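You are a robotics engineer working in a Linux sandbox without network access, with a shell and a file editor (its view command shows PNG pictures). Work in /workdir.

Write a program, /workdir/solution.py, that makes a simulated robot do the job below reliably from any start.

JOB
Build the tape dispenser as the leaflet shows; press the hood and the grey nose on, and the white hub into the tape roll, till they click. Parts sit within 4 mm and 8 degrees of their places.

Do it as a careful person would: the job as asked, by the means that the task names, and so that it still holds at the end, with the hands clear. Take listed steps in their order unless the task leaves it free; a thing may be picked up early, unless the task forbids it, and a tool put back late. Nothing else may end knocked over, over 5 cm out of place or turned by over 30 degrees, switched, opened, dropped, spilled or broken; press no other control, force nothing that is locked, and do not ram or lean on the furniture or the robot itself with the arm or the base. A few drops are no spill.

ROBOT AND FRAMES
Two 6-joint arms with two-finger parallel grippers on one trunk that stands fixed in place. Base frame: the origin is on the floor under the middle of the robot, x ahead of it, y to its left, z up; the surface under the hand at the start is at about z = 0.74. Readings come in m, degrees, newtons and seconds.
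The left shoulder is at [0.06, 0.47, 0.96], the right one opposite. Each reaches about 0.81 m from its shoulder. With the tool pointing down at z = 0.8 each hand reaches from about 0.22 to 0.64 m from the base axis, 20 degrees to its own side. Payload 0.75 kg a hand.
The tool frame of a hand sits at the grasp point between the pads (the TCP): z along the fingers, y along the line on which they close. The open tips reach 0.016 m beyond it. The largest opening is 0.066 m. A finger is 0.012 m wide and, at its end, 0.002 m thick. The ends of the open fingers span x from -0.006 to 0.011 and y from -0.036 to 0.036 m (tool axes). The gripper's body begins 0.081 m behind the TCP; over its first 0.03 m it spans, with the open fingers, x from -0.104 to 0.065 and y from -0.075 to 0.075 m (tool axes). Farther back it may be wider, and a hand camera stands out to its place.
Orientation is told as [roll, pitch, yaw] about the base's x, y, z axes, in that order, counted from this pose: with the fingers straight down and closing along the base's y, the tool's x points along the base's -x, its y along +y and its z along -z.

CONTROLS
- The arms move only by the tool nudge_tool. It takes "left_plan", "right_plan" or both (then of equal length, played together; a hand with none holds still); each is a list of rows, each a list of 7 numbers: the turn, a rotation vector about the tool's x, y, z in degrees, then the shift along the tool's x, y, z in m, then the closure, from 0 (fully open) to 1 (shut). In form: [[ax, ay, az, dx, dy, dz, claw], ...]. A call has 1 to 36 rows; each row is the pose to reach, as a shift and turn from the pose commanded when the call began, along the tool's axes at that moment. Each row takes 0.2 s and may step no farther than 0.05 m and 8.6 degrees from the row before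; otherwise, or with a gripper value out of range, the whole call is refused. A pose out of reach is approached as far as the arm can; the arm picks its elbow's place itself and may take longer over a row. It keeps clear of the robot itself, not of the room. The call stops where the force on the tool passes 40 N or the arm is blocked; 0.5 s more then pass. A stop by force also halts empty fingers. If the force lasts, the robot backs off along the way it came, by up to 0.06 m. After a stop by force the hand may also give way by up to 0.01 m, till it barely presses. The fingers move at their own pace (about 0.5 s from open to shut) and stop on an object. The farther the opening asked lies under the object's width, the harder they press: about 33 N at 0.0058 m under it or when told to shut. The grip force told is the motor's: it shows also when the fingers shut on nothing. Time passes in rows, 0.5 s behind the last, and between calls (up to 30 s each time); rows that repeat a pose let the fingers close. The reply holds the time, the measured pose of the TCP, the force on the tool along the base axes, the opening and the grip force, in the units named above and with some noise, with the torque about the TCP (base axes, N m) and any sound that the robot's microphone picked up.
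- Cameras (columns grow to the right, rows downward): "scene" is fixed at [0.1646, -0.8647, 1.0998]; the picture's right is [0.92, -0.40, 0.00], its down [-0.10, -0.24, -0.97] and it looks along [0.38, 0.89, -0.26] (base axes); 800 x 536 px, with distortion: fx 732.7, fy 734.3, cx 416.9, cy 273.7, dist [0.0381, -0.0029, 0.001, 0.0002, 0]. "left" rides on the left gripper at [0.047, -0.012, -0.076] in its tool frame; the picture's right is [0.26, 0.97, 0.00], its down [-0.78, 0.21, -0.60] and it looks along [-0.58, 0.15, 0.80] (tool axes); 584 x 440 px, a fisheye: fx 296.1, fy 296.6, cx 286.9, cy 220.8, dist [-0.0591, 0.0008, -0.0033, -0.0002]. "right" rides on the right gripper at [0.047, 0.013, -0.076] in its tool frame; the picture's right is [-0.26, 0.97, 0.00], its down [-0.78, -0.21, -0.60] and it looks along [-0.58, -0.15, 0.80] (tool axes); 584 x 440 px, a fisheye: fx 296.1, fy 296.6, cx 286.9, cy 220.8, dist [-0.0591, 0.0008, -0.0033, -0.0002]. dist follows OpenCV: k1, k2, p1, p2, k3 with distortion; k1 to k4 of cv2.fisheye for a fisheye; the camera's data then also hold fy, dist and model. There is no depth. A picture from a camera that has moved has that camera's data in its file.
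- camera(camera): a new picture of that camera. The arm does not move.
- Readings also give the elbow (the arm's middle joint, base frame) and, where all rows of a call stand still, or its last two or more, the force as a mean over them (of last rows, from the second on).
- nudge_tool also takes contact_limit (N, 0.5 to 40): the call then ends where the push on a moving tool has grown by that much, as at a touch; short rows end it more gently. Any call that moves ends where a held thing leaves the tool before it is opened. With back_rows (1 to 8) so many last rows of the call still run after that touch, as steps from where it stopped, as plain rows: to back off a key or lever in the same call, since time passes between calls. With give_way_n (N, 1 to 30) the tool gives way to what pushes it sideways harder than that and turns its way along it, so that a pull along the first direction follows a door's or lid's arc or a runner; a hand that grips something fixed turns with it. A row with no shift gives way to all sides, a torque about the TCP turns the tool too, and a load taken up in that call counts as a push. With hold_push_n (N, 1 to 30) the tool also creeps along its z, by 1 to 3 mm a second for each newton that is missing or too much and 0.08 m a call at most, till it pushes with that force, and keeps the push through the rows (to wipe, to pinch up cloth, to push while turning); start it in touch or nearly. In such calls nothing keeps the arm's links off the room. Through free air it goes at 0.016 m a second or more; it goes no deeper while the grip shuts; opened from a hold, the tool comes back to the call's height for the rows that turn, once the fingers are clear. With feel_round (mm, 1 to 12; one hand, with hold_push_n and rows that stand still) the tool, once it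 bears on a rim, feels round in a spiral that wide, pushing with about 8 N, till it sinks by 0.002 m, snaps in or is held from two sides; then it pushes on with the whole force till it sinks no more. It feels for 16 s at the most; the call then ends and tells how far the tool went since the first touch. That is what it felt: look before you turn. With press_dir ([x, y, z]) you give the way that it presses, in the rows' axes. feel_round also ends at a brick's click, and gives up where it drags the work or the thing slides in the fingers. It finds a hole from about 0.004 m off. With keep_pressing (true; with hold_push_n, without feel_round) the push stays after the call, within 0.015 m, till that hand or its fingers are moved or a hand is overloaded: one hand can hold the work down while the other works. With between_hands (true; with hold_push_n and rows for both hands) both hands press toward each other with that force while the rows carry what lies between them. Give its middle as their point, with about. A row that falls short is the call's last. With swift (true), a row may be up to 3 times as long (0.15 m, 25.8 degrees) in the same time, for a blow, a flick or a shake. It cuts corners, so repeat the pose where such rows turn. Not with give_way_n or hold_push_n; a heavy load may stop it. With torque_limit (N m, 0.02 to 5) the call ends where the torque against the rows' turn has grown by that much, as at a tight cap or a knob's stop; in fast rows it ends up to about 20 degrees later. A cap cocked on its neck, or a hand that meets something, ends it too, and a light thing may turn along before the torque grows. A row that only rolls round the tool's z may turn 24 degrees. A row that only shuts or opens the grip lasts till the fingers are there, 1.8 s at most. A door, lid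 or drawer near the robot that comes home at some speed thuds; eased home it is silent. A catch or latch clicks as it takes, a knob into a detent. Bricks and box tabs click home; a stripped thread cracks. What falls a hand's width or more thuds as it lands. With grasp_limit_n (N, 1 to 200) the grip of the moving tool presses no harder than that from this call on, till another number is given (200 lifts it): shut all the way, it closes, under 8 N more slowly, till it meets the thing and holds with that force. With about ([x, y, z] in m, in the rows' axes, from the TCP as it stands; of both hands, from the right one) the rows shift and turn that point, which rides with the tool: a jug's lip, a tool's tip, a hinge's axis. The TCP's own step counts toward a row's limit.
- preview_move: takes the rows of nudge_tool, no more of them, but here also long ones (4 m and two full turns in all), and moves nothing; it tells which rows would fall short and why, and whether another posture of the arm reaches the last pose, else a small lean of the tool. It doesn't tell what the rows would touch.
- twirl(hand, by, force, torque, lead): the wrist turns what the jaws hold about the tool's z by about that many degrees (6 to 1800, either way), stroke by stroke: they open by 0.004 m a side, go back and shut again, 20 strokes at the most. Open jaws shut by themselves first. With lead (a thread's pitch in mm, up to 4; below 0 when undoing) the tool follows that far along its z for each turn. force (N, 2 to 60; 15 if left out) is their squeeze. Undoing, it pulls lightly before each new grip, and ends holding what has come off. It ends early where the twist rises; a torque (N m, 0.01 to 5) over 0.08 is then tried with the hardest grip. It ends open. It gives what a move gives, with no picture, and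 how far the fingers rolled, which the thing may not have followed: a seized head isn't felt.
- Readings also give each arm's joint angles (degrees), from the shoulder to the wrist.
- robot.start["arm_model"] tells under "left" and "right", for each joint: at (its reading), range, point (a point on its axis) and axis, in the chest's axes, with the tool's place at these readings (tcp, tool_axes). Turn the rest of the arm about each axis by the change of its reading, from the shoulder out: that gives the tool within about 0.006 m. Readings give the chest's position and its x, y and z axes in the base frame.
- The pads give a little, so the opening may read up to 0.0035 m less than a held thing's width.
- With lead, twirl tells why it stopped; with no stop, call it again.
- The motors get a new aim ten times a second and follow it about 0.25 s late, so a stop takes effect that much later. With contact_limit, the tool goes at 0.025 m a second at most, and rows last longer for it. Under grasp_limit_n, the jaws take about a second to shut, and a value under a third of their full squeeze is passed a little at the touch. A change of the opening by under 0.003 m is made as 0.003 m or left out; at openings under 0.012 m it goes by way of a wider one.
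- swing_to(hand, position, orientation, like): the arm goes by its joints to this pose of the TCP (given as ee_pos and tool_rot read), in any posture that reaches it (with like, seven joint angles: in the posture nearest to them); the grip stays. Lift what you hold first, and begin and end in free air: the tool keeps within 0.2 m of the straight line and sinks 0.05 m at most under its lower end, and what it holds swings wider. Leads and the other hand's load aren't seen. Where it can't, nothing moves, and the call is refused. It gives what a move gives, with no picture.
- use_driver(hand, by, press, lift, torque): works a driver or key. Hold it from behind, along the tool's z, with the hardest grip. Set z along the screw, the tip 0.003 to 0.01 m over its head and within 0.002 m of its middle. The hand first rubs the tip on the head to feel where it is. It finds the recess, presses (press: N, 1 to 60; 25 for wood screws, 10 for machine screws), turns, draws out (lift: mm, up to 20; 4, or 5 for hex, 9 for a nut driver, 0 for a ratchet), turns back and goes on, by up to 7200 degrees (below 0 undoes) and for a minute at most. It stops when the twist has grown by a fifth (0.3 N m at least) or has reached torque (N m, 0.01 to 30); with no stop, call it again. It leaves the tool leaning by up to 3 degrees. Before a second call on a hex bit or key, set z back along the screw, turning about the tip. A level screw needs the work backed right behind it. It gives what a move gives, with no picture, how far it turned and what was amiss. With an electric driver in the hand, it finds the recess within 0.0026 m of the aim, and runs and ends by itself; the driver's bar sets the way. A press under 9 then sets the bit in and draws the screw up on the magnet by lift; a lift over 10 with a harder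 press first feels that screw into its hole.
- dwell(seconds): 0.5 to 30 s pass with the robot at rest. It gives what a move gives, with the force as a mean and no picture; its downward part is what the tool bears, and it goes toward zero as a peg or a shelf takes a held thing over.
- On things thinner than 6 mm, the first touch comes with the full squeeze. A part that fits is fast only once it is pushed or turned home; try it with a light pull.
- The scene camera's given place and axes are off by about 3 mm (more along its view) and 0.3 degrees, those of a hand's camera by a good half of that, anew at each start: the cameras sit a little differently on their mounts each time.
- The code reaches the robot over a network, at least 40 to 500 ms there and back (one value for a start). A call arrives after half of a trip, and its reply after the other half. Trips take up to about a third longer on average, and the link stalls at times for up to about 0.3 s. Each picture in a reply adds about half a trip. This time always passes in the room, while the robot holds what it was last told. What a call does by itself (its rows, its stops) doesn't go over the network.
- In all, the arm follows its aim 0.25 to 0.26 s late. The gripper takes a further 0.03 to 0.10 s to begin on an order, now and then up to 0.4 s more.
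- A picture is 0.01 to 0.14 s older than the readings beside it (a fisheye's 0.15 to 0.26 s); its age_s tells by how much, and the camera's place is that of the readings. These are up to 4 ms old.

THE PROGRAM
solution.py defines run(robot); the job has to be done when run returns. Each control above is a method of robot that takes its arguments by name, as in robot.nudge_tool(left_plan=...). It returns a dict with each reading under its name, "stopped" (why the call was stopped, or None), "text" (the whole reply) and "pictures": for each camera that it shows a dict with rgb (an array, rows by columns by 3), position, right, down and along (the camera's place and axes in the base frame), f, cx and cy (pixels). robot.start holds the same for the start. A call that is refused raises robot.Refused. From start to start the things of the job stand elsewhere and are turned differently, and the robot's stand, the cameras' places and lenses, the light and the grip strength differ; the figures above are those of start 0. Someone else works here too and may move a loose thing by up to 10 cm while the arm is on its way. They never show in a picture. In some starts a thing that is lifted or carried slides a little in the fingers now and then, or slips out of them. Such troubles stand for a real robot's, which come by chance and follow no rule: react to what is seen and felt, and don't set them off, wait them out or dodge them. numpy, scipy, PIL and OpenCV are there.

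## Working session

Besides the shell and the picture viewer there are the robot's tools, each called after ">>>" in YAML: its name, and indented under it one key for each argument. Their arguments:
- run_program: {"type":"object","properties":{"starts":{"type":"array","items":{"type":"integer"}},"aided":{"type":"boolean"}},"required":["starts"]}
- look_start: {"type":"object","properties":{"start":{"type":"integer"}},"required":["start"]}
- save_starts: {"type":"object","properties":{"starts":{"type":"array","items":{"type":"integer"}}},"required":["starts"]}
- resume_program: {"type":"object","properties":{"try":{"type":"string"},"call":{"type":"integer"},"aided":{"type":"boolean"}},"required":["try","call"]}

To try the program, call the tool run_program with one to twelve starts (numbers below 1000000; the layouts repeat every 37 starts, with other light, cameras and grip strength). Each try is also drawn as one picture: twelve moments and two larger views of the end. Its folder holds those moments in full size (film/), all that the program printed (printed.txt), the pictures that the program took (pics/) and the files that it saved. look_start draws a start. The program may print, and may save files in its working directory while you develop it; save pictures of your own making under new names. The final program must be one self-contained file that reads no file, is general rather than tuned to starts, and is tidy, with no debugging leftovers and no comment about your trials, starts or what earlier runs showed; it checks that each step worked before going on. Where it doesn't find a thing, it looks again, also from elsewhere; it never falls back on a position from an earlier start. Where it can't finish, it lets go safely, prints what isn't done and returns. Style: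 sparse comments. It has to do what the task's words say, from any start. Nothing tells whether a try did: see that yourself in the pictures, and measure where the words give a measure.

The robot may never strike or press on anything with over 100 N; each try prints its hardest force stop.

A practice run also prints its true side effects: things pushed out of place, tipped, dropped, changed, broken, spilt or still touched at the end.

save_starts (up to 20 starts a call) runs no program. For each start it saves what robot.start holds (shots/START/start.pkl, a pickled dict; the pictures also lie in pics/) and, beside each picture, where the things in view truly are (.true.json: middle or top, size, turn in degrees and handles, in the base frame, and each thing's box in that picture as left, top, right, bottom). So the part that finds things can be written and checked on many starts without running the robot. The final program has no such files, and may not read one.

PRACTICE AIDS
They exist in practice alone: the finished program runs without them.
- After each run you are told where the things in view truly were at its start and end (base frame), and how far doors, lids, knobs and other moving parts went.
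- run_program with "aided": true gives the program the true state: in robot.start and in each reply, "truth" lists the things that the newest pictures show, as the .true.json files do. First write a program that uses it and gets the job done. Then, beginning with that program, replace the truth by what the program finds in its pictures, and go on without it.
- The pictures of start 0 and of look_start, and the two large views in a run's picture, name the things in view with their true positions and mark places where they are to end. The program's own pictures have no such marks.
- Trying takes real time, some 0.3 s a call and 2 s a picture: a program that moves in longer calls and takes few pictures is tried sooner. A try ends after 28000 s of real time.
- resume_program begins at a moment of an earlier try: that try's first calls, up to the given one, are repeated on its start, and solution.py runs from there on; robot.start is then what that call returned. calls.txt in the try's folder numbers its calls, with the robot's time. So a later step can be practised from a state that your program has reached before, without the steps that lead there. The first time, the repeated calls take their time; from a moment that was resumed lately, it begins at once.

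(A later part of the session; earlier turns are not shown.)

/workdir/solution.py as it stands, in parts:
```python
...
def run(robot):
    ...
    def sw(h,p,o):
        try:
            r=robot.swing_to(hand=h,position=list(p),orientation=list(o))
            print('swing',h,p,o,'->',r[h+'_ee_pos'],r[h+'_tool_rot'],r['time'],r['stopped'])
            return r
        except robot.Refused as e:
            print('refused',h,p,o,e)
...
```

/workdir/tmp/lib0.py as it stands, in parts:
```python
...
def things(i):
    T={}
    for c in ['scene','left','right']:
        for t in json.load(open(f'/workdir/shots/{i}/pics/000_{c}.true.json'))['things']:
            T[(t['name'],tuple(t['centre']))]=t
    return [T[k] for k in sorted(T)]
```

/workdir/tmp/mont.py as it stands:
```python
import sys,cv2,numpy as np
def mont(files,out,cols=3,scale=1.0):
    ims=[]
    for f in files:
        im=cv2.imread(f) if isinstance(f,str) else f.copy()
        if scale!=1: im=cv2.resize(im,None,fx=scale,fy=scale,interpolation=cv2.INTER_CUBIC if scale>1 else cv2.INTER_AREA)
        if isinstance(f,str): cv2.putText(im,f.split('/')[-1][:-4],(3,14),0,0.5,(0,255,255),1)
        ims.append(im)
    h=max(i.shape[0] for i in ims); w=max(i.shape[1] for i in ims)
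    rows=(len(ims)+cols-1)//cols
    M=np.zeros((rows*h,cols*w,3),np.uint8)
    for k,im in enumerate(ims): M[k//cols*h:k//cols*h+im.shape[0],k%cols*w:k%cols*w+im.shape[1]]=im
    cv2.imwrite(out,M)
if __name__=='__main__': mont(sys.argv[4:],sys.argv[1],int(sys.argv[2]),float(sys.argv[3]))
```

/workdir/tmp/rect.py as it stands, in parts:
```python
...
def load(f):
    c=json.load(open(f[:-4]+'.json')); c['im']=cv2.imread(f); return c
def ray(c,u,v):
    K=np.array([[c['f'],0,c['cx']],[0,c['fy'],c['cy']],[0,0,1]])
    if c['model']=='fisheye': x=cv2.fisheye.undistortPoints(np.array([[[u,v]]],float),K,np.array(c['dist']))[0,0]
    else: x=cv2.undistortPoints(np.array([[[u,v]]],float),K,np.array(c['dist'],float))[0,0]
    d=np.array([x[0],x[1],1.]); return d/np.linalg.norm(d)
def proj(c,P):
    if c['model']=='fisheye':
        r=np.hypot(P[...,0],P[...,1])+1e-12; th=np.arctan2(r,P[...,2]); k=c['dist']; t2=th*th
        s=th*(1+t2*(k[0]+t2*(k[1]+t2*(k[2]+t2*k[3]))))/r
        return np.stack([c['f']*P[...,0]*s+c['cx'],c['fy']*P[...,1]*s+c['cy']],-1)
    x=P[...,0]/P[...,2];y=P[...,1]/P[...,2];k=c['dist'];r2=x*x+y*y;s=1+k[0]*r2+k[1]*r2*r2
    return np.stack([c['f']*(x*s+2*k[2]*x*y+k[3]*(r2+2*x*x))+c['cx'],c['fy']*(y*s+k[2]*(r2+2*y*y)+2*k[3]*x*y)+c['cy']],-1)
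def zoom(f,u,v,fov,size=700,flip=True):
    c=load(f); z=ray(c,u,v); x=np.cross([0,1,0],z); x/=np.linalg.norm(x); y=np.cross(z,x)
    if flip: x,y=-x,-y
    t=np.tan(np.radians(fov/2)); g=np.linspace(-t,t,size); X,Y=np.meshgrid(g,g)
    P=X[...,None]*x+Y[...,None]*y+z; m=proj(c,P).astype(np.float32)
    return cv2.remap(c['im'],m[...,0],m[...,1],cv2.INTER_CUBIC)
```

View /workdir/tmp/a.png

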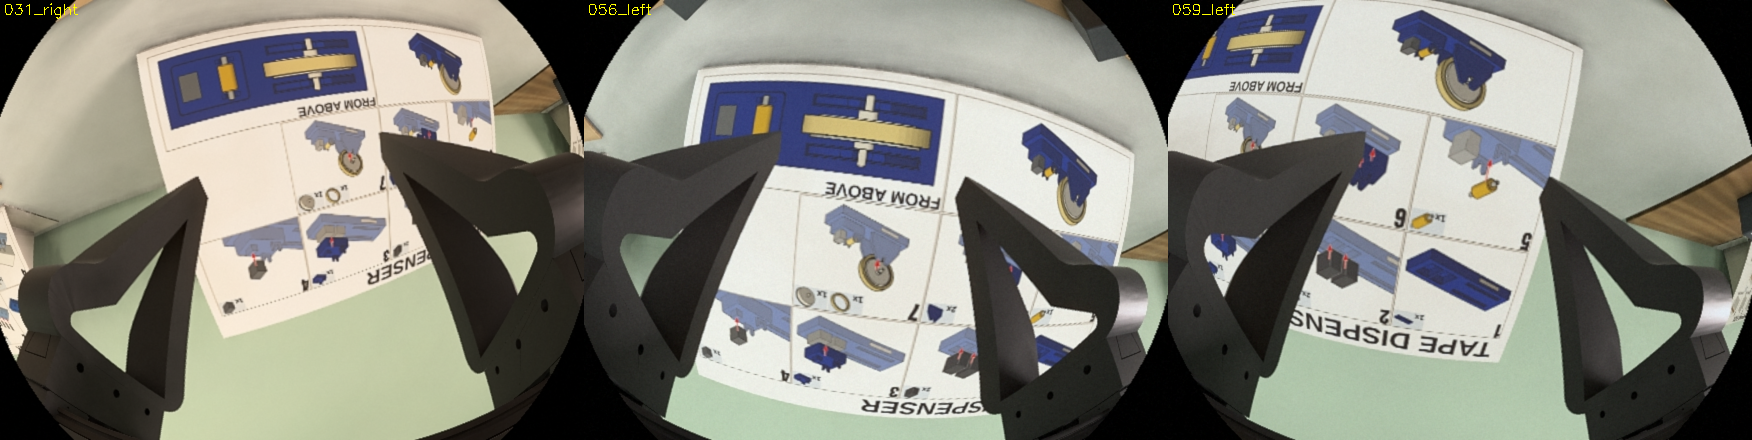

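```bash
cd /workdir/tmp; cat > t.py <<'E'
from rect import *
from mont import mont
c=load('../runs/004_start4/pics/031_right.png')
px=[(368.5,89),(172.5,129.5),(157.5,59),(359.5,30.5)]
R=np.array([ray(c,*p) for p in px]); q=(R[:,:2]/R[:,2:]).astype(np.float32)
S=8
dst=np.float32([(-96,-33),(96,-33),(96,33),(-96,33)])
H=cv2.getPerspectiveTransform(dst,q)
X,Y=np.meshgrid(np.arange(-100,100,1/S),np.arange(-38,38,1/S))
P=np.stack([X,Y,np.ones_like(X)],-1)@H.T; P*=np.sign(P[...,2:]); m=proj(c,P).astype(np.float32)
o=cv2.remap(c['im'],m[...,0],m[...,1],cv2.INTER_CUBIC)
o=(255*(o/255.)**0.6).astype(np.uint8)
for x in range(-90,100,10): cv2.line(o,((x+100)*S,0),((x+100)*S,12),(0,0,255),1); cv2.putText(o,str(x),((x+100)*S-12,26),0,0.45,(0,0,255),1); cv2.line(o,((x+100)*S,38*S-4),((x+100)*S,38*S+4),(0,0,255),1)
for y in range(-30,40,10): cv2.line(o,(0,(y+38)*S),(1600,(y+38)*S),(0,0,255),1) if y==0 else cv2.line(o,(0,(y+38)*S),(20,(y+38)*S),(0,0,255),1)
a=zoom('../runs/004_start4/pics/059_left.png',280,60,30,530)
b=zoom('../runs/004_start4/pics/059_left.png',330,165,30,530)
d=zoom('../runs/004_start4/pics/056_left.png',270,260,32,530)
bot=np.hstack([a,b,d,np.zeros((530,10,3),np.uint8)]); bot=(255*(bot/255.)**0.7).astype(np.uint8)
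cv2.imwrite('a.png',np.vstack([o,bot]))
E
python3 t.py
```

```text
(no output)
```

View /workdir/tmp/a.png

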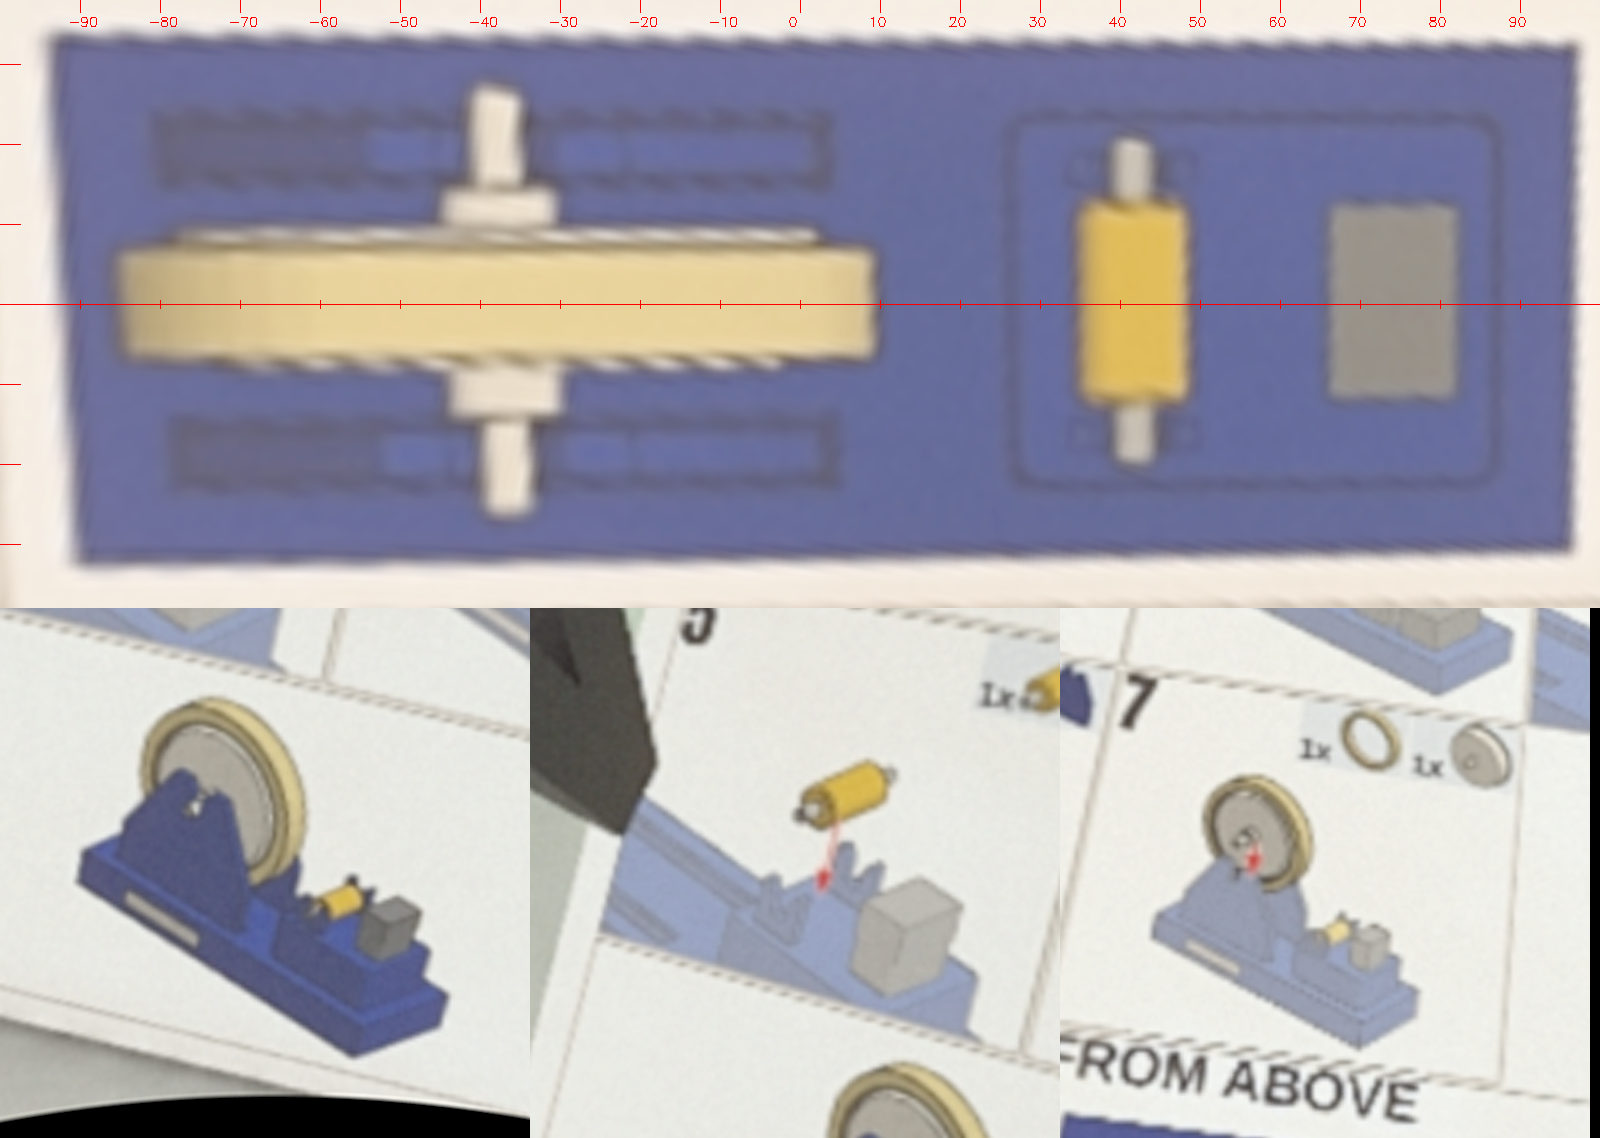

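```bash
cd /workdir/tmp; cat > t.py <<'E'
from rect import *
from mont import mont
P='../runs/004_start4/pics/'
L=[('017_right',262,135,42),('012_right',275,155,36),('010_right',295,190,36),('026_right',272,137,24),('029_right',305,185,22),('021_right',275,172,28),('045_left',285,150,42),('019_right',360,340,40),('049_left',220,270,36)]
ims=[(255*(zoom(P+f+'.png',u,v,fov,520)/255.)**0.7).astype(np.uint8) for f,u,v,fov in L]
mont(ims,'a.png',3)
E
python3 t.py
```

```text
(no output)
```

View /workdir/tmp/a.png

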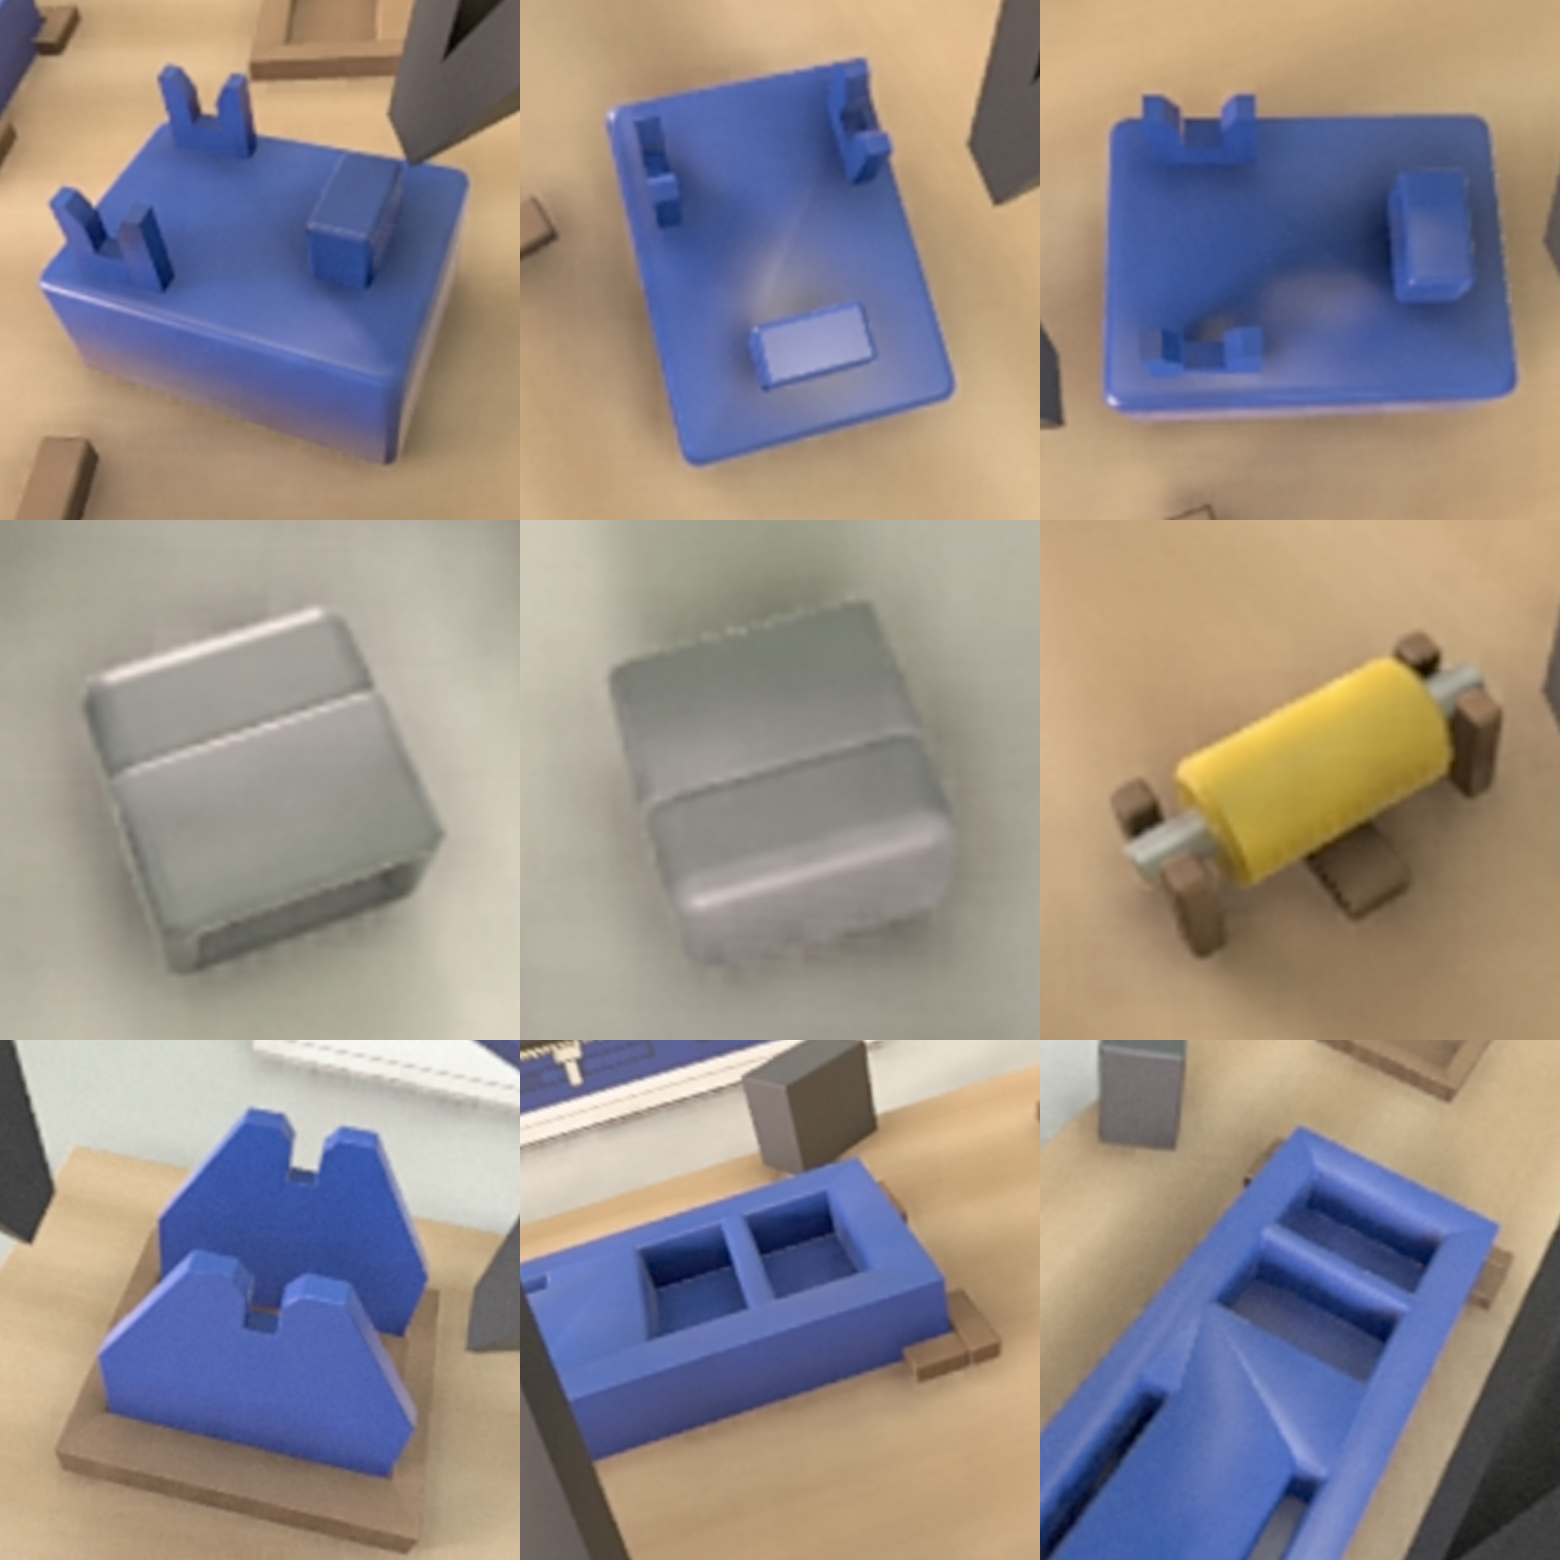

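```bash
mkdir -p /workdir/src; cd /workdir
cat > src/a_geom.py <<'E'
"""Builds the tape dispenser with two arms, guided by shape models fitted to the camera pictures."""
import itertools

import cv2
import numpy as np
from scipy.spatial import ConvexHull
from scipy.spatial.transform import Rotation

MM = 1e-3
DEG = np.pi / 180
X, Y, Z = np.eye(3)


# ---------------------------------------------------------------- poses

def unit(v):
    v = np.asarray(v, float)
    return v / np.maximum(np.linalg.norm(v, axis=-1, keepdims=True), 1e-12)


def skew(v):
    return np.array([[0, -v[2], v[1]], [v[2], 0, -v[0]], [-v[1], v[0], 0]])


def rot(v):
    angle = np.linalg.norm(v)
    if angle < 1e-12:
        return np.eye(3)
    k = skew(np.asarray(v) / angle)
    return np.eye(3) + np.sin(angle) * k + (1 - np.cos(angle)) * k @ k


def rotvec(R):
    return Rotation.from_matrix(R[:3, :3]).as_rotvec()


def pose(p=(0, 0, 0), R=None):
    T = np.eye(4)
    T[:3, 3] = p
    if R is not None:
        T[:3, :3] = R
    return T


def inv(T):
    return pose(-T[:3, :3].T @ T[:3, 3], T[:3, :3].T)


def apply(T, P):
    return np.asarray(P) @ T[:3, :3].T + T[:3, 3]


def shifted(T, v):
    return pose(v) @ T


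def motion(step, pivot):
    """The motion that turns by step[3:] about the pivot and shifts by step[:3]."""
    R = rot(step[3:])
    return pose(pivot + step[:3] - R @ pivot, R)


def difference(A, B, pivot):
    """The step whose motion about the pivot takes B to A."""
    M = A @ inv(B)
    return np.r_[apply(M, pivot) - pivot, rotvec(M)]


def blend(A, B, s):
    return motion(s * difference(B, A, A[:3, 3]), A[:3, 3]) @ A


def angle_between(a, b):
    return np.arccos(np.clip(unit(a) @ unit(b), -1, 1))


def spread(shift, turn):
    """A covariance of a step from deviations in mm and degrees."""
    return np.diag(np.r_[np.broadcast_to(shift, 3) * MM, np.broadcast_to(turn, 3) * DEG] ** 2)


# ---------------------------------------------------------------- solids

class Prism:
    """An outline with holes (mm), drawn out along the z of its frame."""

    def __init__(self, outline, lo, hi, paint, holes=(), frame=np.eye(4), bevel=0.0, spacing=1.0):
        loops = []
        for k, loop in enumerate([outline, *holes]):
            loop = np.array(loop, float) * MM
            after = np.roll(loop, -1, 0)
            anticlockwise = np.sum(loop[:, 0] * after[:, 1] - loop[:, 1] * after[:, 0]) > 0
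            loops.append(loop if anticlockwise == (k == 0) else loop[::-1])
        self.corner = np.vstack(loops)
        self.side = np.vstack([np.roll(loop, -1, 0) - loop for loop in loops])
        before = np.vstack([loop - np.roll(loop, 1, 0) for loop in loops])
        self.normal, self.normal_before = (unit(np.c_[s[:, 1], -s[:, 0], 0 * s[:, 0]]) for s in (self.side, before))
        self.lo, self.hi, self.paint, self.frame = lo * MM, hi * MM, paint, frame
        self.bevel, self.spacing = bevel * MM, spacing * MM
        self.points = apply(frame, np.vstack([np.c_[self.corner, np.full(len(self.corner), z)] for z in (self.lo, self.hi)]))
        self.centre = (self.points.min(0) + self.points.max(0)) / 2
        self.radius = np.linalg.norm(self.points - self.centre, axis=1).max()

    def edges(self):
        """Rows of: point, run, the normals of both faces, bevel."""
        rows = []
        for c, s, n, m in zip(self.corner, self.side, self.normal, self.normal_before):
            for a, run, other in ((np.r_[c, self.lo], np.r_[s, 0], -Z), (np.r_[c, self.hi], np.r_[s, 0], Z),
                                  (np.r_[c, self.lo], Z * (self.hi - self.lo), m)):
                length = np.linalg.norm(run)
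                count = max(1, round(length / self.spacing))
                t = (np.arange(count) + 0.5) / count
                t = t[np.minimum(t, 1 - t) * length > 0.8 * self.bevel] if length > 4 * self.bevel else t
                rest = np.r_[(np.array([run / count, n, other]) @ self.frame[:3, :3].T).ravel(), self.bevel]
                rows.append(np.c_[apply(self.frame, a + t[:, None] * run), np.tile(rest, (len(t), 1))])
        return np.vstack(rows)

    def cast(self, origin, rays):
        R = self.frame[:3, :3]
        o, d = (origin - self.frame[:3, 3]) @ R, rays @ R
        to, e = self.corner - o[:2], self.side
        det = d[:, :1] * e[:, 1] - d[:, 1:2] * e[:, 0] + 1e-15
        t = (to[:, 0] * e[:, 1] - to[:, 1] * e[:, 0]) / det
        s = (d[:, 1:2] * to[:, 0] - d[:, :1] * to[:, 1]) / det
        crosses = (s >= 0) & (s < 1) & (t > 0)
        z = o[2] + t * d[:, 2:]
        wall = np.where(crosses & (z >= self.lo) & (z <= self.hi), t, np.inf)
        first = wall.argmin(1)
        depth, normal = wall[np.arange(len(d)), first], self.normal[first]
        if not self.lo < o[2] < self.hi:
            above = o[2] >= self.hi
            cap = ((self.hi if above else self.lo) - o[2]) / (d[:, 2] + 1e-15)
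            on_cap = (cap > 0) & ((crosses & (t > cap[:, None])).sum(1) % 2 == 1)
            depth = np.where(on_cap, cap, depth)
            normal[on_cap] = Z if above else -Z
        return depth, normal @ R.T

    def distance(self, P):
        P = (P - self.frame[:3, 3]) @ self.frame[:3, :3]
        dx, dy = P[:, :1] - self.corner[:, 0], P[:, 1:2] - self.corner[:, 1]
        ex, ey = self.side.T
        t = np.clip((dx * ex + dy * ey) / (ex * ex + ey * ey), 0, 1)
        flat = np.hypot(dx - t * ex, dy - t * ey).min(1)
        inside = (((dy >= 0) != (dy >= ey)) & (dx < dy * ex / (ey + 1e-15))).sum(1) % 2 == 1
        flat[inside] *= -1
        tall = np.maximum(self.lo - P[:, 2], P[:, 2] - self.hi)
        return np.hypot(np.maximum(flat, 0), np.maximum(tall, 0)) + np.minimum(np.maximum(flat, tall), 0)


class Hull:
    """The convex hull of points (mm). It hides things and has no edges to fit."""

    def __init__(self, points, paint):
        self.points, self.paint = np.array(points, float) * MM, paint
        hull = ConvexHull(self.points)
        self.planes, self.triangles = np.unique(hull.equations.round(6), axis=0), self.points[hull.simplices]
        self.centre = (self.points.min(0) + self.points.max(0)) / 2
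        self.radius = np.linalg.norm(self.points - self.centre, axis=1).max()

    def edges(self):
        return np.zeros((0, 13))

    def cast(self, origin, rays):
        closing = rays @ self.planes[:, :3].T + 1e-15
        t = -(self.planes[:, :3] @ origin + self.planes[:, 3]) / closing
        entry = np.where(closing < 0, t, -np.inf)
        near, far = entry.max(1), np.where(closing > 0, t, np.inf).min(1)
        return np.where((near < far) & (near > 0), near, np.inf), self.planes[entry.argmax(1), :3]

    def distance(self, P):
        return (P @ self.planes[:, :3].T + self.planes[:, 3]).max(1)


class Shape:
    def __init__(self, *solids):
        self.solids = solids
        self.edges = np.vstack([s.edges() for s in solids])
        self.points = np.vstack([s.points for s in solids])
        self.centres = np.array([s.centre for s in solids])
        self.radii = np.array([s.radius for s in solids])

    def distance(self, P, within=0.03):
        best = np.full(len(P), within)
        near = np.linalg.norm(P[:, None] - self.centres, axis=2) < self.radii + within
        for k in np.flatnonzero(near.any(0)):
            best[near[:, k]] = np.minimum(best[near[:, k]], self.solids[k].distance(P[near[:, k]]))
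        return best


def rectangle(width, length, x=0.0, y=0.0):
    return [(x + a * width / 2, y + b * length / 2) for a, b in ((-1, -1), (1, -1), (1, 1), (-1, 1))]


def circle(diameter, x=0.0, y=0.0, sides=40):
    a = np.arange(sides) * 2 * np.pi / sides
    r = diameter / (1 + np.cos(np.pi / sides))
    return np.c_[x + r * np.cos(a), y + r * np.sin(a)]


def mirrored(half):
    return list(half) + [(-a, b) for a, b in reversed(half)]


def block(width, length, lo, hi, paint, x=0.0, y=0.0, **more):
    return Prism(rectangle(width, length, x, y), lo, hi, paint, **more)


E
cat > src/c_vision.py <<'E'
# ---------------------------------------------------------------- pictures

class View:
    """A picture, with its lens and the pose of its camera."""

    def __init__(self, picture):
        self.focal = np.array([picture["f"], picture.get("fy", picture["f"])])
        self.middle = np.array([picture["cx"], picture["cy"]])
        self.dist = np.r_[np.array(picture.get("dist", []), float), np.zeros(5)][:5]
        self.fisheye = picture.get("model") == "fisheye"
        u, _, vt = np.linalg.svd(np.array([picture["right"], picture["down"], picture["along"]]).T)
        self.told = pose(picture["position"], u @ vt)
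        self.pose = self.told
        self.rgb = np.asarray(picture["rgb"])[..., :3].astype(np.float32)
        self.size = np.array(self.rgb.shape[1::-1])
        self.hiding = []
        self.balance = np.zeros(3)

    def project(self, P):
        """Pixels of points that are given in the camera's frame."""
        k = self.dist
        if self.fisheye:
            r = np.hypot(P[..., 0], P[..., 1]) + 1e-12
            a = np.minimum(np.arctan2(r, P[..., 2]), 1.45)
            a2 = a * a
            scale = a * (1 + a2 * (k[0] + a2 * (k[1] + a2 * (k[2] + a2 * k[3])))) / r
            return P[..., :2] * scale[..., None] * self.focal + self.middle
        x, y = (np.clip(P[..., i] / np.maximum(P[..., 2], 1e-6), -1.5, 1.5) for i in (0, 1))
        r2 = x * x + y * y
        s = 1 + r2 * (k[0] + r2 * (k[1] + r2 * k[4]))
        bent = np.stack([x * s + 2 * k[2] * x * y + k[3] * (r2 + 2 * x * x),
                         y * s + k[2] * (r2 + 2 * y * y) + 2 * k[3] * x * y], -1)
        return bent * self.focal + self.middle

    def pixels(self, P):
        return self.project(apply(inv(self.pose), P))

    def rays(self, uv):
        K = np.array([[self.focal[0], 0, self.middle[0]], [0, self.focal[1], self.middle[1]], [0, 0, 1]])
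        uv = np.ascontiguousarray(uv, float).reshape(-1, 1, 2)
        xy = cv2.fisheye.undistortPoints(uv, K, self.dist[:4]) if self.fisheye else cv2.undistortPoints(uv, K, self.dist)
        return unit(np.c_[xy[:, 0], np.ones(len(xy))]) @ self.pose[:3, :3].T

    def covers(self, uv, margin=3):
        inside = np.all((uv > margin) & (uv < self.size - 1 - margin), axis=-1)
        if self.fisheye:
            inside &= np.linalg.norm(uv - self.middle, axis=-1) < 0.98 * self.focal[0] - margin
        return inside

    def sample(self, uv, image=None):
        image = self.rgb if image is None else image
        flat = uv.reshape(-1, 2).astype(np.float32)
        padded = np.zeros((-(-len(flat) // 256) * 256, 2), np.float32)
        padded[:len(flat)] = flat
        out = cv2.remap(image, padded.reshape(-1, 256, 2), None, cv2.INTER_LINEAR, borderMode=cv2.BORDER_REPLICATE)
        return out.reshape(len(padded), -1)[:len(flat)].reshape(uv.shape[:-1] + image.shape[2:])


def cast(origin, rays, things):
    """Depth, normal, paint and index of what each ray meets first among (shape, pose) pairs."""
    depth, normal = np.full(len(rays), 9.0), np.zeros((len(rays), 3))
    paint, which = np.full(len(rays), ANY), np.full(len(rays), -1)
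    for index, (shape, T) in enumerate(things):
        R = T[:3, :3]
        o, d = (origin - T[:3, 3]) @ R, rays @ R
        to = shape.centres - o
        tangent2 = (to * to).sum(1) - shape.radii ** 2
        near = d @ to.T >= np.where(tangent2 > 0, np.sqrt(np.abs(tangent2)), -9)
        for k in np.flatnonzero(near.any(0)):
            rows = np.flatnonzero(near[:, k])
            t, n = shape.solids[k].cast(o, d[rows])
            nearer = t < depth[rows]
            rows = rows[nearer]
            depth[rows], normal[rows] = t[nearer], n[nearer] @ R.T
            paint[rows], which[rows] = shape.solids[k].paint, index
    return depth, normal, paint, which


class Contour:
    """The points of the things' edges that a view should show."""

    def __init__(self, view, things, others=(), step=4.0):
        eye = view.pose[:3, 3]
        rows = np.vstack([np.c_[apply(T, s.edges[:, :3]), (s.edges[:, 3:12].reshape(-1, 3) @ T[:3, :3].T).reshape(-1, 9),
                                s.edges[:, 12], np.full(len(s.edges), k)] for k, (s, T) in enumerate(things)])
        sight = rows[:, :3] - eye
        front1, front2 = ((rows[:, k:k + 3] * sight).sum(1) < 0 for k in (6, 9))
        crease = (rows[:, 6:9] * rows[:, 9:12]).sum(1) < 0.9
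        rows = rows[(front1 != front2) | (front1 & crease)]
        uv = view.pixels(rows[:, :3])
        run = view.pixels(rows[:, :3] + rows[:, 3:6]) - uv
        length = np.linalg.norm(run, axis=1) * view.covers(uv)
        keep = np.diff(np.floor(np.cumsum(length) / step), prepend=0) > 0
        rows, uv, along = rows[keep], uv[keep], unit(run[keep])
        across = np.c_[-along[:, 1], along[:, 0]]
        self.count = 0
        if not len(rows):
            return
        P = rows[:, :3]
        rays = view.rays(uv + np.array([-2.0, -0.3, 0.3, 2.0])[:, None, None] * across)
        met = cast(eye, rays, [*things, *others, *((s, view.pose @ T) for s, T in view.hiding)])
        depth, normal, paint, which = (m.reshape((4, len(P)) + m.shape[1:]) for m in met)
        off = ((eye + rays.reshape(4, -1, 3) * depth[..., None] - P) * normal).sum(2)

        def same(a, b):
            return (paint[a] == paint[b]) & ((which[a] < 0) | (((normal[a] * normal[b]).sum(1) > 0.9) & (np.abs(off[a] - off[b]) < 0.8 * MM)))

        distance = np.linalg.norm(P - eye, axis=1)
        own = (which[1:3] == rows[:, 13]) & (np.abs(off[1:3]) < 0.3 * MM)
        free = own | (depth[1:3] > distance - 1.5 * MM)
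        keep = own.any(0) & free.all(0) & ~same(1, 2) & (paint != HIDDEN).all(0)
        clean = same(0, 1) & same(2, 3)

        # A bevelled edge shows a little inside the sharp one.
        n1, n2, bevel = rows[:, 6:9], rows[:, 9:12], rows[:, 12:13]
        mid = unit(n1 + n2)
        grazing = unit(np.cross(rows[:, 3:6], P - eye))
        grazing *= np.sign((grazing * mid).sum(1))[:, None]
        outline = ~own.all(0) | (((n1 * (P - eye)).sum(1) < 0) != ((n2 * (P - eye)).sum(1) < 0))
        P = P + bevel * (np.where(outline[:, None], grazing, mid) - mid / (mid * n1).sum(1, keepdims=True))
        blur = np.where(outline, 0.1, 0.6) * bevel[:, 0] * view.focal[0] / distance

        self.count = int(keep.sum())
        self.points, self.along, self.across = P[keep], along[keep], across[keep]
        self.uv = view.pixels(self.points)
        self.paints = np.c_[np.where(clean, paint[1], paint[0]), np.where(clean, paint[2], paint[3])][keep]
        self.noise = np.hypot(np.where(clean, 0.4, 1.0), blur)[keep]
        self.owner = rows[keep, 13].astype(int)
        self.outline = outline[keep]
        self.view = view

    def jacobian(self, pivot):
        """Pixels across the edge for each part of a step of the things."""
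        g = np.stack([((self.view.pixels(self.points + 1e-5 * a) - self.uv) * self.across).sum(1) / 1e-5 for a in (X, Y, Z)], 1)
        return np.c_[g, np.cross(self.points - pivot, g)]

    def find(self, reach):
        """Looks across each edge: offsets and merits of the likely matches."""
        s = np.arange(-reach - 3, reach + 4.0)
        lines = self.uv[:, None] + s[:, None] * self.across[:, None]
        colour = sum(self.view.sample(lines + t * self.along[:, None]) for t in (-1.2, 0, 1.2)) / 3
        slope = np.linalg.norm(colour[:, 2:] - colour[:, :-2], axis=2)
        a, b, c = slope[:, 1:-3], slope[:, 2:-2], slope[:, 3:-1]
        offset = s[3:-3] + np.clip(0.5 * (a - c) / np.minimum(a - 2 * b + c, -1e-6), -0.5, 0.5)
        contrast = b / (colour[:, 3:-3].mean(2) * 0.06 + 5)
        merit = np.where((b >= a) & (b > c) & self.view.covers(lines[:, 3:-3]), contrast ** 2 / (1 + contrast ** 2), 0)
        tint = tints(colour) - self.view.balance
        merit *= looks_like(tint[:, :-6], self.paints[:, :1]) * looks_like(tint[:, 6:], self.paints[:, 1:])
        return offset, merit


def tints(rgb):
    """Log brightness, blue against red, green against both."""
    r, g, b = np.moveaxis(np.log(rgb + 8), -1, 0)
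    return np.stack([(r + g + b) / 3, b - r, g - (r + b) / 2], -1)


def looks_like(tint, paint):
    low, high, soft = TINTS[paint, 0], TINTS[paint, 1], TINTS[paint, 2]
    beyond = np.maximum(np.maximum(low - tint, tint - high), 0) / soft
    return 1 / (1 + (beyond ** 2).sum(-1))


def match(offset, merit, J, noise, cov, prior_step, rng):
    """The step that lays the edges on their matches, its covariance, and each edge's support."""
    reach = offset.shape[1] // 2
    blur = max(1.0, reach / 6)
    starts = [np.zeros(6)]
    if reach > 4:
        table = cv2.GaussianBlur(merit.astype(np.float32), (2 * int(3 * blur) + 1, 1), blur) * blur * 2.5
        table = np.pad(np.log1p(np.minimum(table, 1) * 3), ((0, 0), (1, 1)))
        some = rng.permutation(len(J))[:250]
        root = np.linalg.cholesky(cov)
        draws = rng.normal(size=(1500, 6)) * rng.uniform(0.3, 1.3, (1500, 1))
        steps = prior_step + draws @ root.T
        columns = np.clip(np.rint(steps @ J[some].T).astype(int) + reach + 1, 0, 2 * reach + 2)
        starts += list(steps[np.argsort(-table[some, columns].sum(1))[:5]])
    best = np.argsort(-merit, axis=1)[:, :5]
    offset, merit = np.take_along_axis(offset, best, 1), np.take_along_axis(merit, best, 1)
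    known = np.linalg.inv(cov)
    results = []
    for step in starts:
        for width in np.r_[np.geomspace(1.5 * blur, 0.4, 9), 0.3, 0.3]:
            variance = noise ** 2 + width ** 2
            residual = offset - (J @ step)[:, None]
            like = merit * np.exp(-0.5 * residual ** 2 / variance[:, None])
            share = like / (like.sum(1, keepdims=True) + 0.15)
            info = (J * (0.25 * share.sum(1) / variance)[:, None]).T @ J + known
            step = step + np.linalg.solve(info, J.T @ (0.25 * (share * residual).sum(1) / variance) + known @ (prior_step - step))
        score = 0.25 * np.log1p(like.sum(1) / 0.15).sum() - 0.5 * (step - prior_step) @ known @ (step - prior_step)
        results.append((score, step, np.linalg.inv(info), like.max(1)))
    return max(results, key=lambda r: r[0])[1:]


class Fit:
    """Fits things, as one rigid group, to views. The prior is a covariance of a step about the pivot."""

    def __init__(self, views, things, others, cov, pivot, step=4.0, rounds=3):
        self.move, self.cov, self.quality, self.count = np.eye(4), cov, 0.0, 0
        rng = np.random.default_rng(0)
        for turn in range(rounds):
            moved = [(shape, self.move @ T) for shape, T in things]
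            contours = [c for c in (Contour(v, moved, others, step) for v in views) if c.count]
            if sum(c.count for c in contours) < 8:
                self.quality, self.count = 0.0, 0
                return
            at = apply(self.move, pivot)
            J = np.vstack([c.jacobian(at) for c in contours])
            doubt = np.sqrt(np.percentile(((J @ cov) * J).sum(1), 80))
            reach = int(np.clip(2.5 * doubt / 2.5 ** turn + 3, 4, 30)) if turn < rounds - 1 else 4
            offset, merit = (np.vstack(part) for part in zip(*(c.find(reach) for c in contours)))
            noise = np.concatenate([c.noise for c in contours])
            change, self.cov, self.support = match(offset, merit, J, noise, cov, difference(np.eye(4), self.move, at), rng)
            self.move = motion(change, at) @ self.move
            self.contours, self.count, self.quality = contours, len(J), float(self.support.mean())


E
cat > src/b_models.py <<'E'
# ---------------------------------------------------------------- the parts, in mm

ANY, HIDDEN, BLUE, WOOD, BROWN, TABLE, WHITE, TAPE, YELLOW, IRON, GREY, BLACK = range(12)
TINTS = np.tile([[-9, -9, -9], [9, 9, 9], [0.3, 0.15, 0.1]], (12, 1, 1)).astype(float)
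TINTS[BLUE, 0, 1] = 0.25
for k in (WOOD, BROWN, TAPE, YELLOW):
    TINTS[k, 1, 1] = -0.1
for k in (TABLE, WHITE, IRON, GREY, BLACK):
    TINTS[k, 0, 1], TINTS[k, 1, 1] = -0.35, 0.25
SIDEWAYS = pose(R=np.array([Y, Z, X]).T)


def at(x, y, z, R=None):
    return pose(np.array([x, y, z]) * MM, R)


TABLE_TOP = Shape(Hull([(x, y, z) for x in (-900, 900) for y in (-1500, 1500) for z in (-30, -9)], TABLE))
BOARD = Shape(block(280, 640, -9, 0, WOOD, -40, spacing=2))
BASE = Shape(block(66, 192, 0, 8, BLUE),
             block(66, 192, 8, 22, BLUE, holes=[rectangle(8, 82, x, 40) for x in (-19.5, 19.5)] + [rectangle(42, 26, 0, y) for y in (-41, -71)]))
PLATE = Shape(Prism(mirrored([(40, -41), (40, -5), (15, 41), (6, 41), (3.5, 37), (3.5, 27)]), -3, 3, BLUE, frame=SIDEWAYS))
HUB = Shape(Prism(circle(81), 7, 9, WHITE), Prism(circle(76), -8, 7, WHITE), Prism(circle(14, sides=20), -14.5, 14.5, WHITE), Prism(circle(6, sides=16), -27, 27, WHITE))
ROLL = Shape(Prism(circle(94), -7, 7, TAPE, holes=[circle(76)]))
ROLLER = Shape(Prism(circle(14, sides=20), -12.5, 12.5, YELLOW, frame=SIDEWAYS), Prism(circle(5, sides=16), -21, 21, GREY, frame=SIDEWAYS))
WEIGHT = Shape(block(40, 24, -18, 18, IRON))
E
cat > tmp/dev.py <<'E'
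import sys,json,glob,pickle,os,types,time
import numpy as np,cv2
sys.path.insert(0,'/workdir/tmp')
from mont import mont
for f in sorted(glob.glob('/workdir/src/*.py')):
    exec(compile(open(f).read(),f,'exec'),globals())
np.set_printoptions(precision=2,suppress=True,linewidth=170)
def loadpic(f):
    c=json.load(open(f[:-4]+'.json')); c['rgb']=cv2.imread(f)[...,::-1]; return c
def show(view,things,others=(),scale=2,step=3,crop=None,gamma=0.8,sup=True):
    im=(255*(view.rgb[...,::-1]/255.)**gamma).astype(np.uint8)
    im=cv2.resize(im,None,fx=scale,fy=scale,interpolation=cv2.INTER_CUBIC)
    c=Contour(view,things,others,step)
    if c.count:
        off,mer=c.find(3); s=(mer*np.exp(-0.5*off**2/(c.noise[:,None]**2+0.09))).max(1)
        for p,k in zip(c.uv,s):
            q=((p+0.5)*scale-0.5)*16
            cv2.circle(im,(int(q[0]),int(q[1])),14 if scale>1.5 else 8,(0,255,0) if k>0.3 else (0,0,255),-1,cv2.LINE_AA,4)
        if crop=='auto':
            lo=c.uv.min(0);hi=c.uv.max(0);m=(lo+hi)/2;h=max(hi-lo)/2+12; crop=(m[0]-h,m[1]-h,m[0]+h,m[1]+h)
    if crop is not None and not isinstance(crop,str):
        x0,y0,x1,y1=[max(0,int(v*scale)) for v in crop]; im=im[y0:y1,x0:x1]
    return np.ascontiguousarray(im)
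def fmt(s): return np.r_[np.asarray(s)[:3]*1e3,np.degrees(np.asarray(s)[3:])]
E
cat > tmp/t.py <<'E'
from dev import *
W=pose((0.45,0.08,0.749))
I=np.eye(4)
st=[(BOARD,I),(BASE,I),(PLATE,at(-14,220,43)),(PLATE,at(34,220,43)),(HUB,at(-115,70,29)),(ROLL,at(-115,210,30)),(ROLLER,at(-120,-65.5,10.5))]
ims=[]
for f in sorted(glob.glob('../runs/004_start4/pics/*.png')):
    v=View(loadpic(f)); v.pose=inv(W)@v.told
    t=time.time()
    tcp=apply(v.pose,[0,-0.0,0.09])
    F=Fit([v],st,[(TABLE_TOP,I)],spread(6,2.5) if v.fisheye else spread(3,0.3),tcp,rounds=4)
    p0=v.pose; v.pose=inv(F.move)@v.pose
    print(f[-13:],F.count,round(F.quality,2),fmt(difference(v.pose,p0,tcp)),round(time.time()-t,2))
    if f[-13:-10] in('000','012','019','035','040','047','049','052'): ims.append(show(v,st,[(TABLE_TOP,I)],scale=1)[:440,:584])
mont(ims[:9],'a.png',3)
E
cd tmp; python3 t.py
```

```text
/000_left.png 870 0.5 [-1.62 -2.06  1.7  -1.16  0.14 -1.9 ] 0.1
000_right.png 828 0.47 [-4.32  5.93  3.65  3.11 -0.13 -4.33] 0.09
000_scene.png 665 0.62 [-0.84  0.96 -0.06  0.02 -0.63  0.23] 0.06
010_right.png 519 0.32 [-2.14  4.04  1.82  1.46 -1.12 -5.78] 0.06
012_right.png 726 0.44 [-3.41  6.21  0.23  3.06 -1.45 -5.54] 0.08
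014_right.png 195 0.53 [-7.28  4.71  0.56  3.79 -0.73 -4.92] 0.04
017_right.png 521 0.24 [-4.65  3.02  4.45  4.45  0.83 -5.41] 0.08
019_right.png 929 0.39 [-3.66  4.82  3.01  2.33 -0.62 -5.67] 0.1
021_right.png 941 0.38 [-1.69  5.19  4.79  3.09  0.39 -6.42] 0.1
024_right.png 180 0.22 [-2.11  9.93  2.38 -0.6   2.4  -3.9 ] 0.04
026_right.png 324 0.55 [ 1.94  3.65  2.85  2.45 -1.66 -5.98] 0.06
029_right.png 120 0.65 [ 2.02  1.72  1.4   1.8  -0.76 -6.06] 0.03
031_right.png 0 0.0 [0. 0. 0. 0. 0. 0.] 0.0
032_scene.png 666 0.63 [-0.66  0.91 -0.02  0.01 -0.62  0.23] 0.06
/035_left.png 1326 0.45 [-0.54 -0.04  2.07 -1.53  0.47 -1.46] 0.12
/038_left.png 1285 0.41 [-1.24  1.47 -1.14  0.49  0.78 -0.64] 0.12
/040_left.png 1270 0.43 [ 0.3  -2.52 -0.05 -1.31 -0.01 -1.45] 0.11
/042_left.png 1109 0.43 [ 0.52  0.44 -0.08  0.73  0.74 -0.32] 0.11
/045_left.png 686 0.46 [-0.47  0.01  1.31 -0.18  0.17 -1.16] 0.07
/047_left.png 1041 0.5 [-0.94 -1.74  1.26 -1.39 -0.27 -1.51] 0.1
/049_left.png 915 0.52 [-2.37  0.11  0.63 -1.8   0.92 -1.82] 0.09
/052_left.png 1295 0.47 [-0.41 -0.76  0.98 -1.71  0.36 -1.99] 0.12
/054_left.png 38 0.83 [-0.74  0.01 -0.37  0.4   0.36 -0.82] 0.02
/056_left.png 15 0.6 [-1.59  0.06 -0.55  0.86  0.56 -2.53] 0.02
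/059_left.png 0 0.0 [0. 0. 0. 0. 0. 0.] 0.0
```

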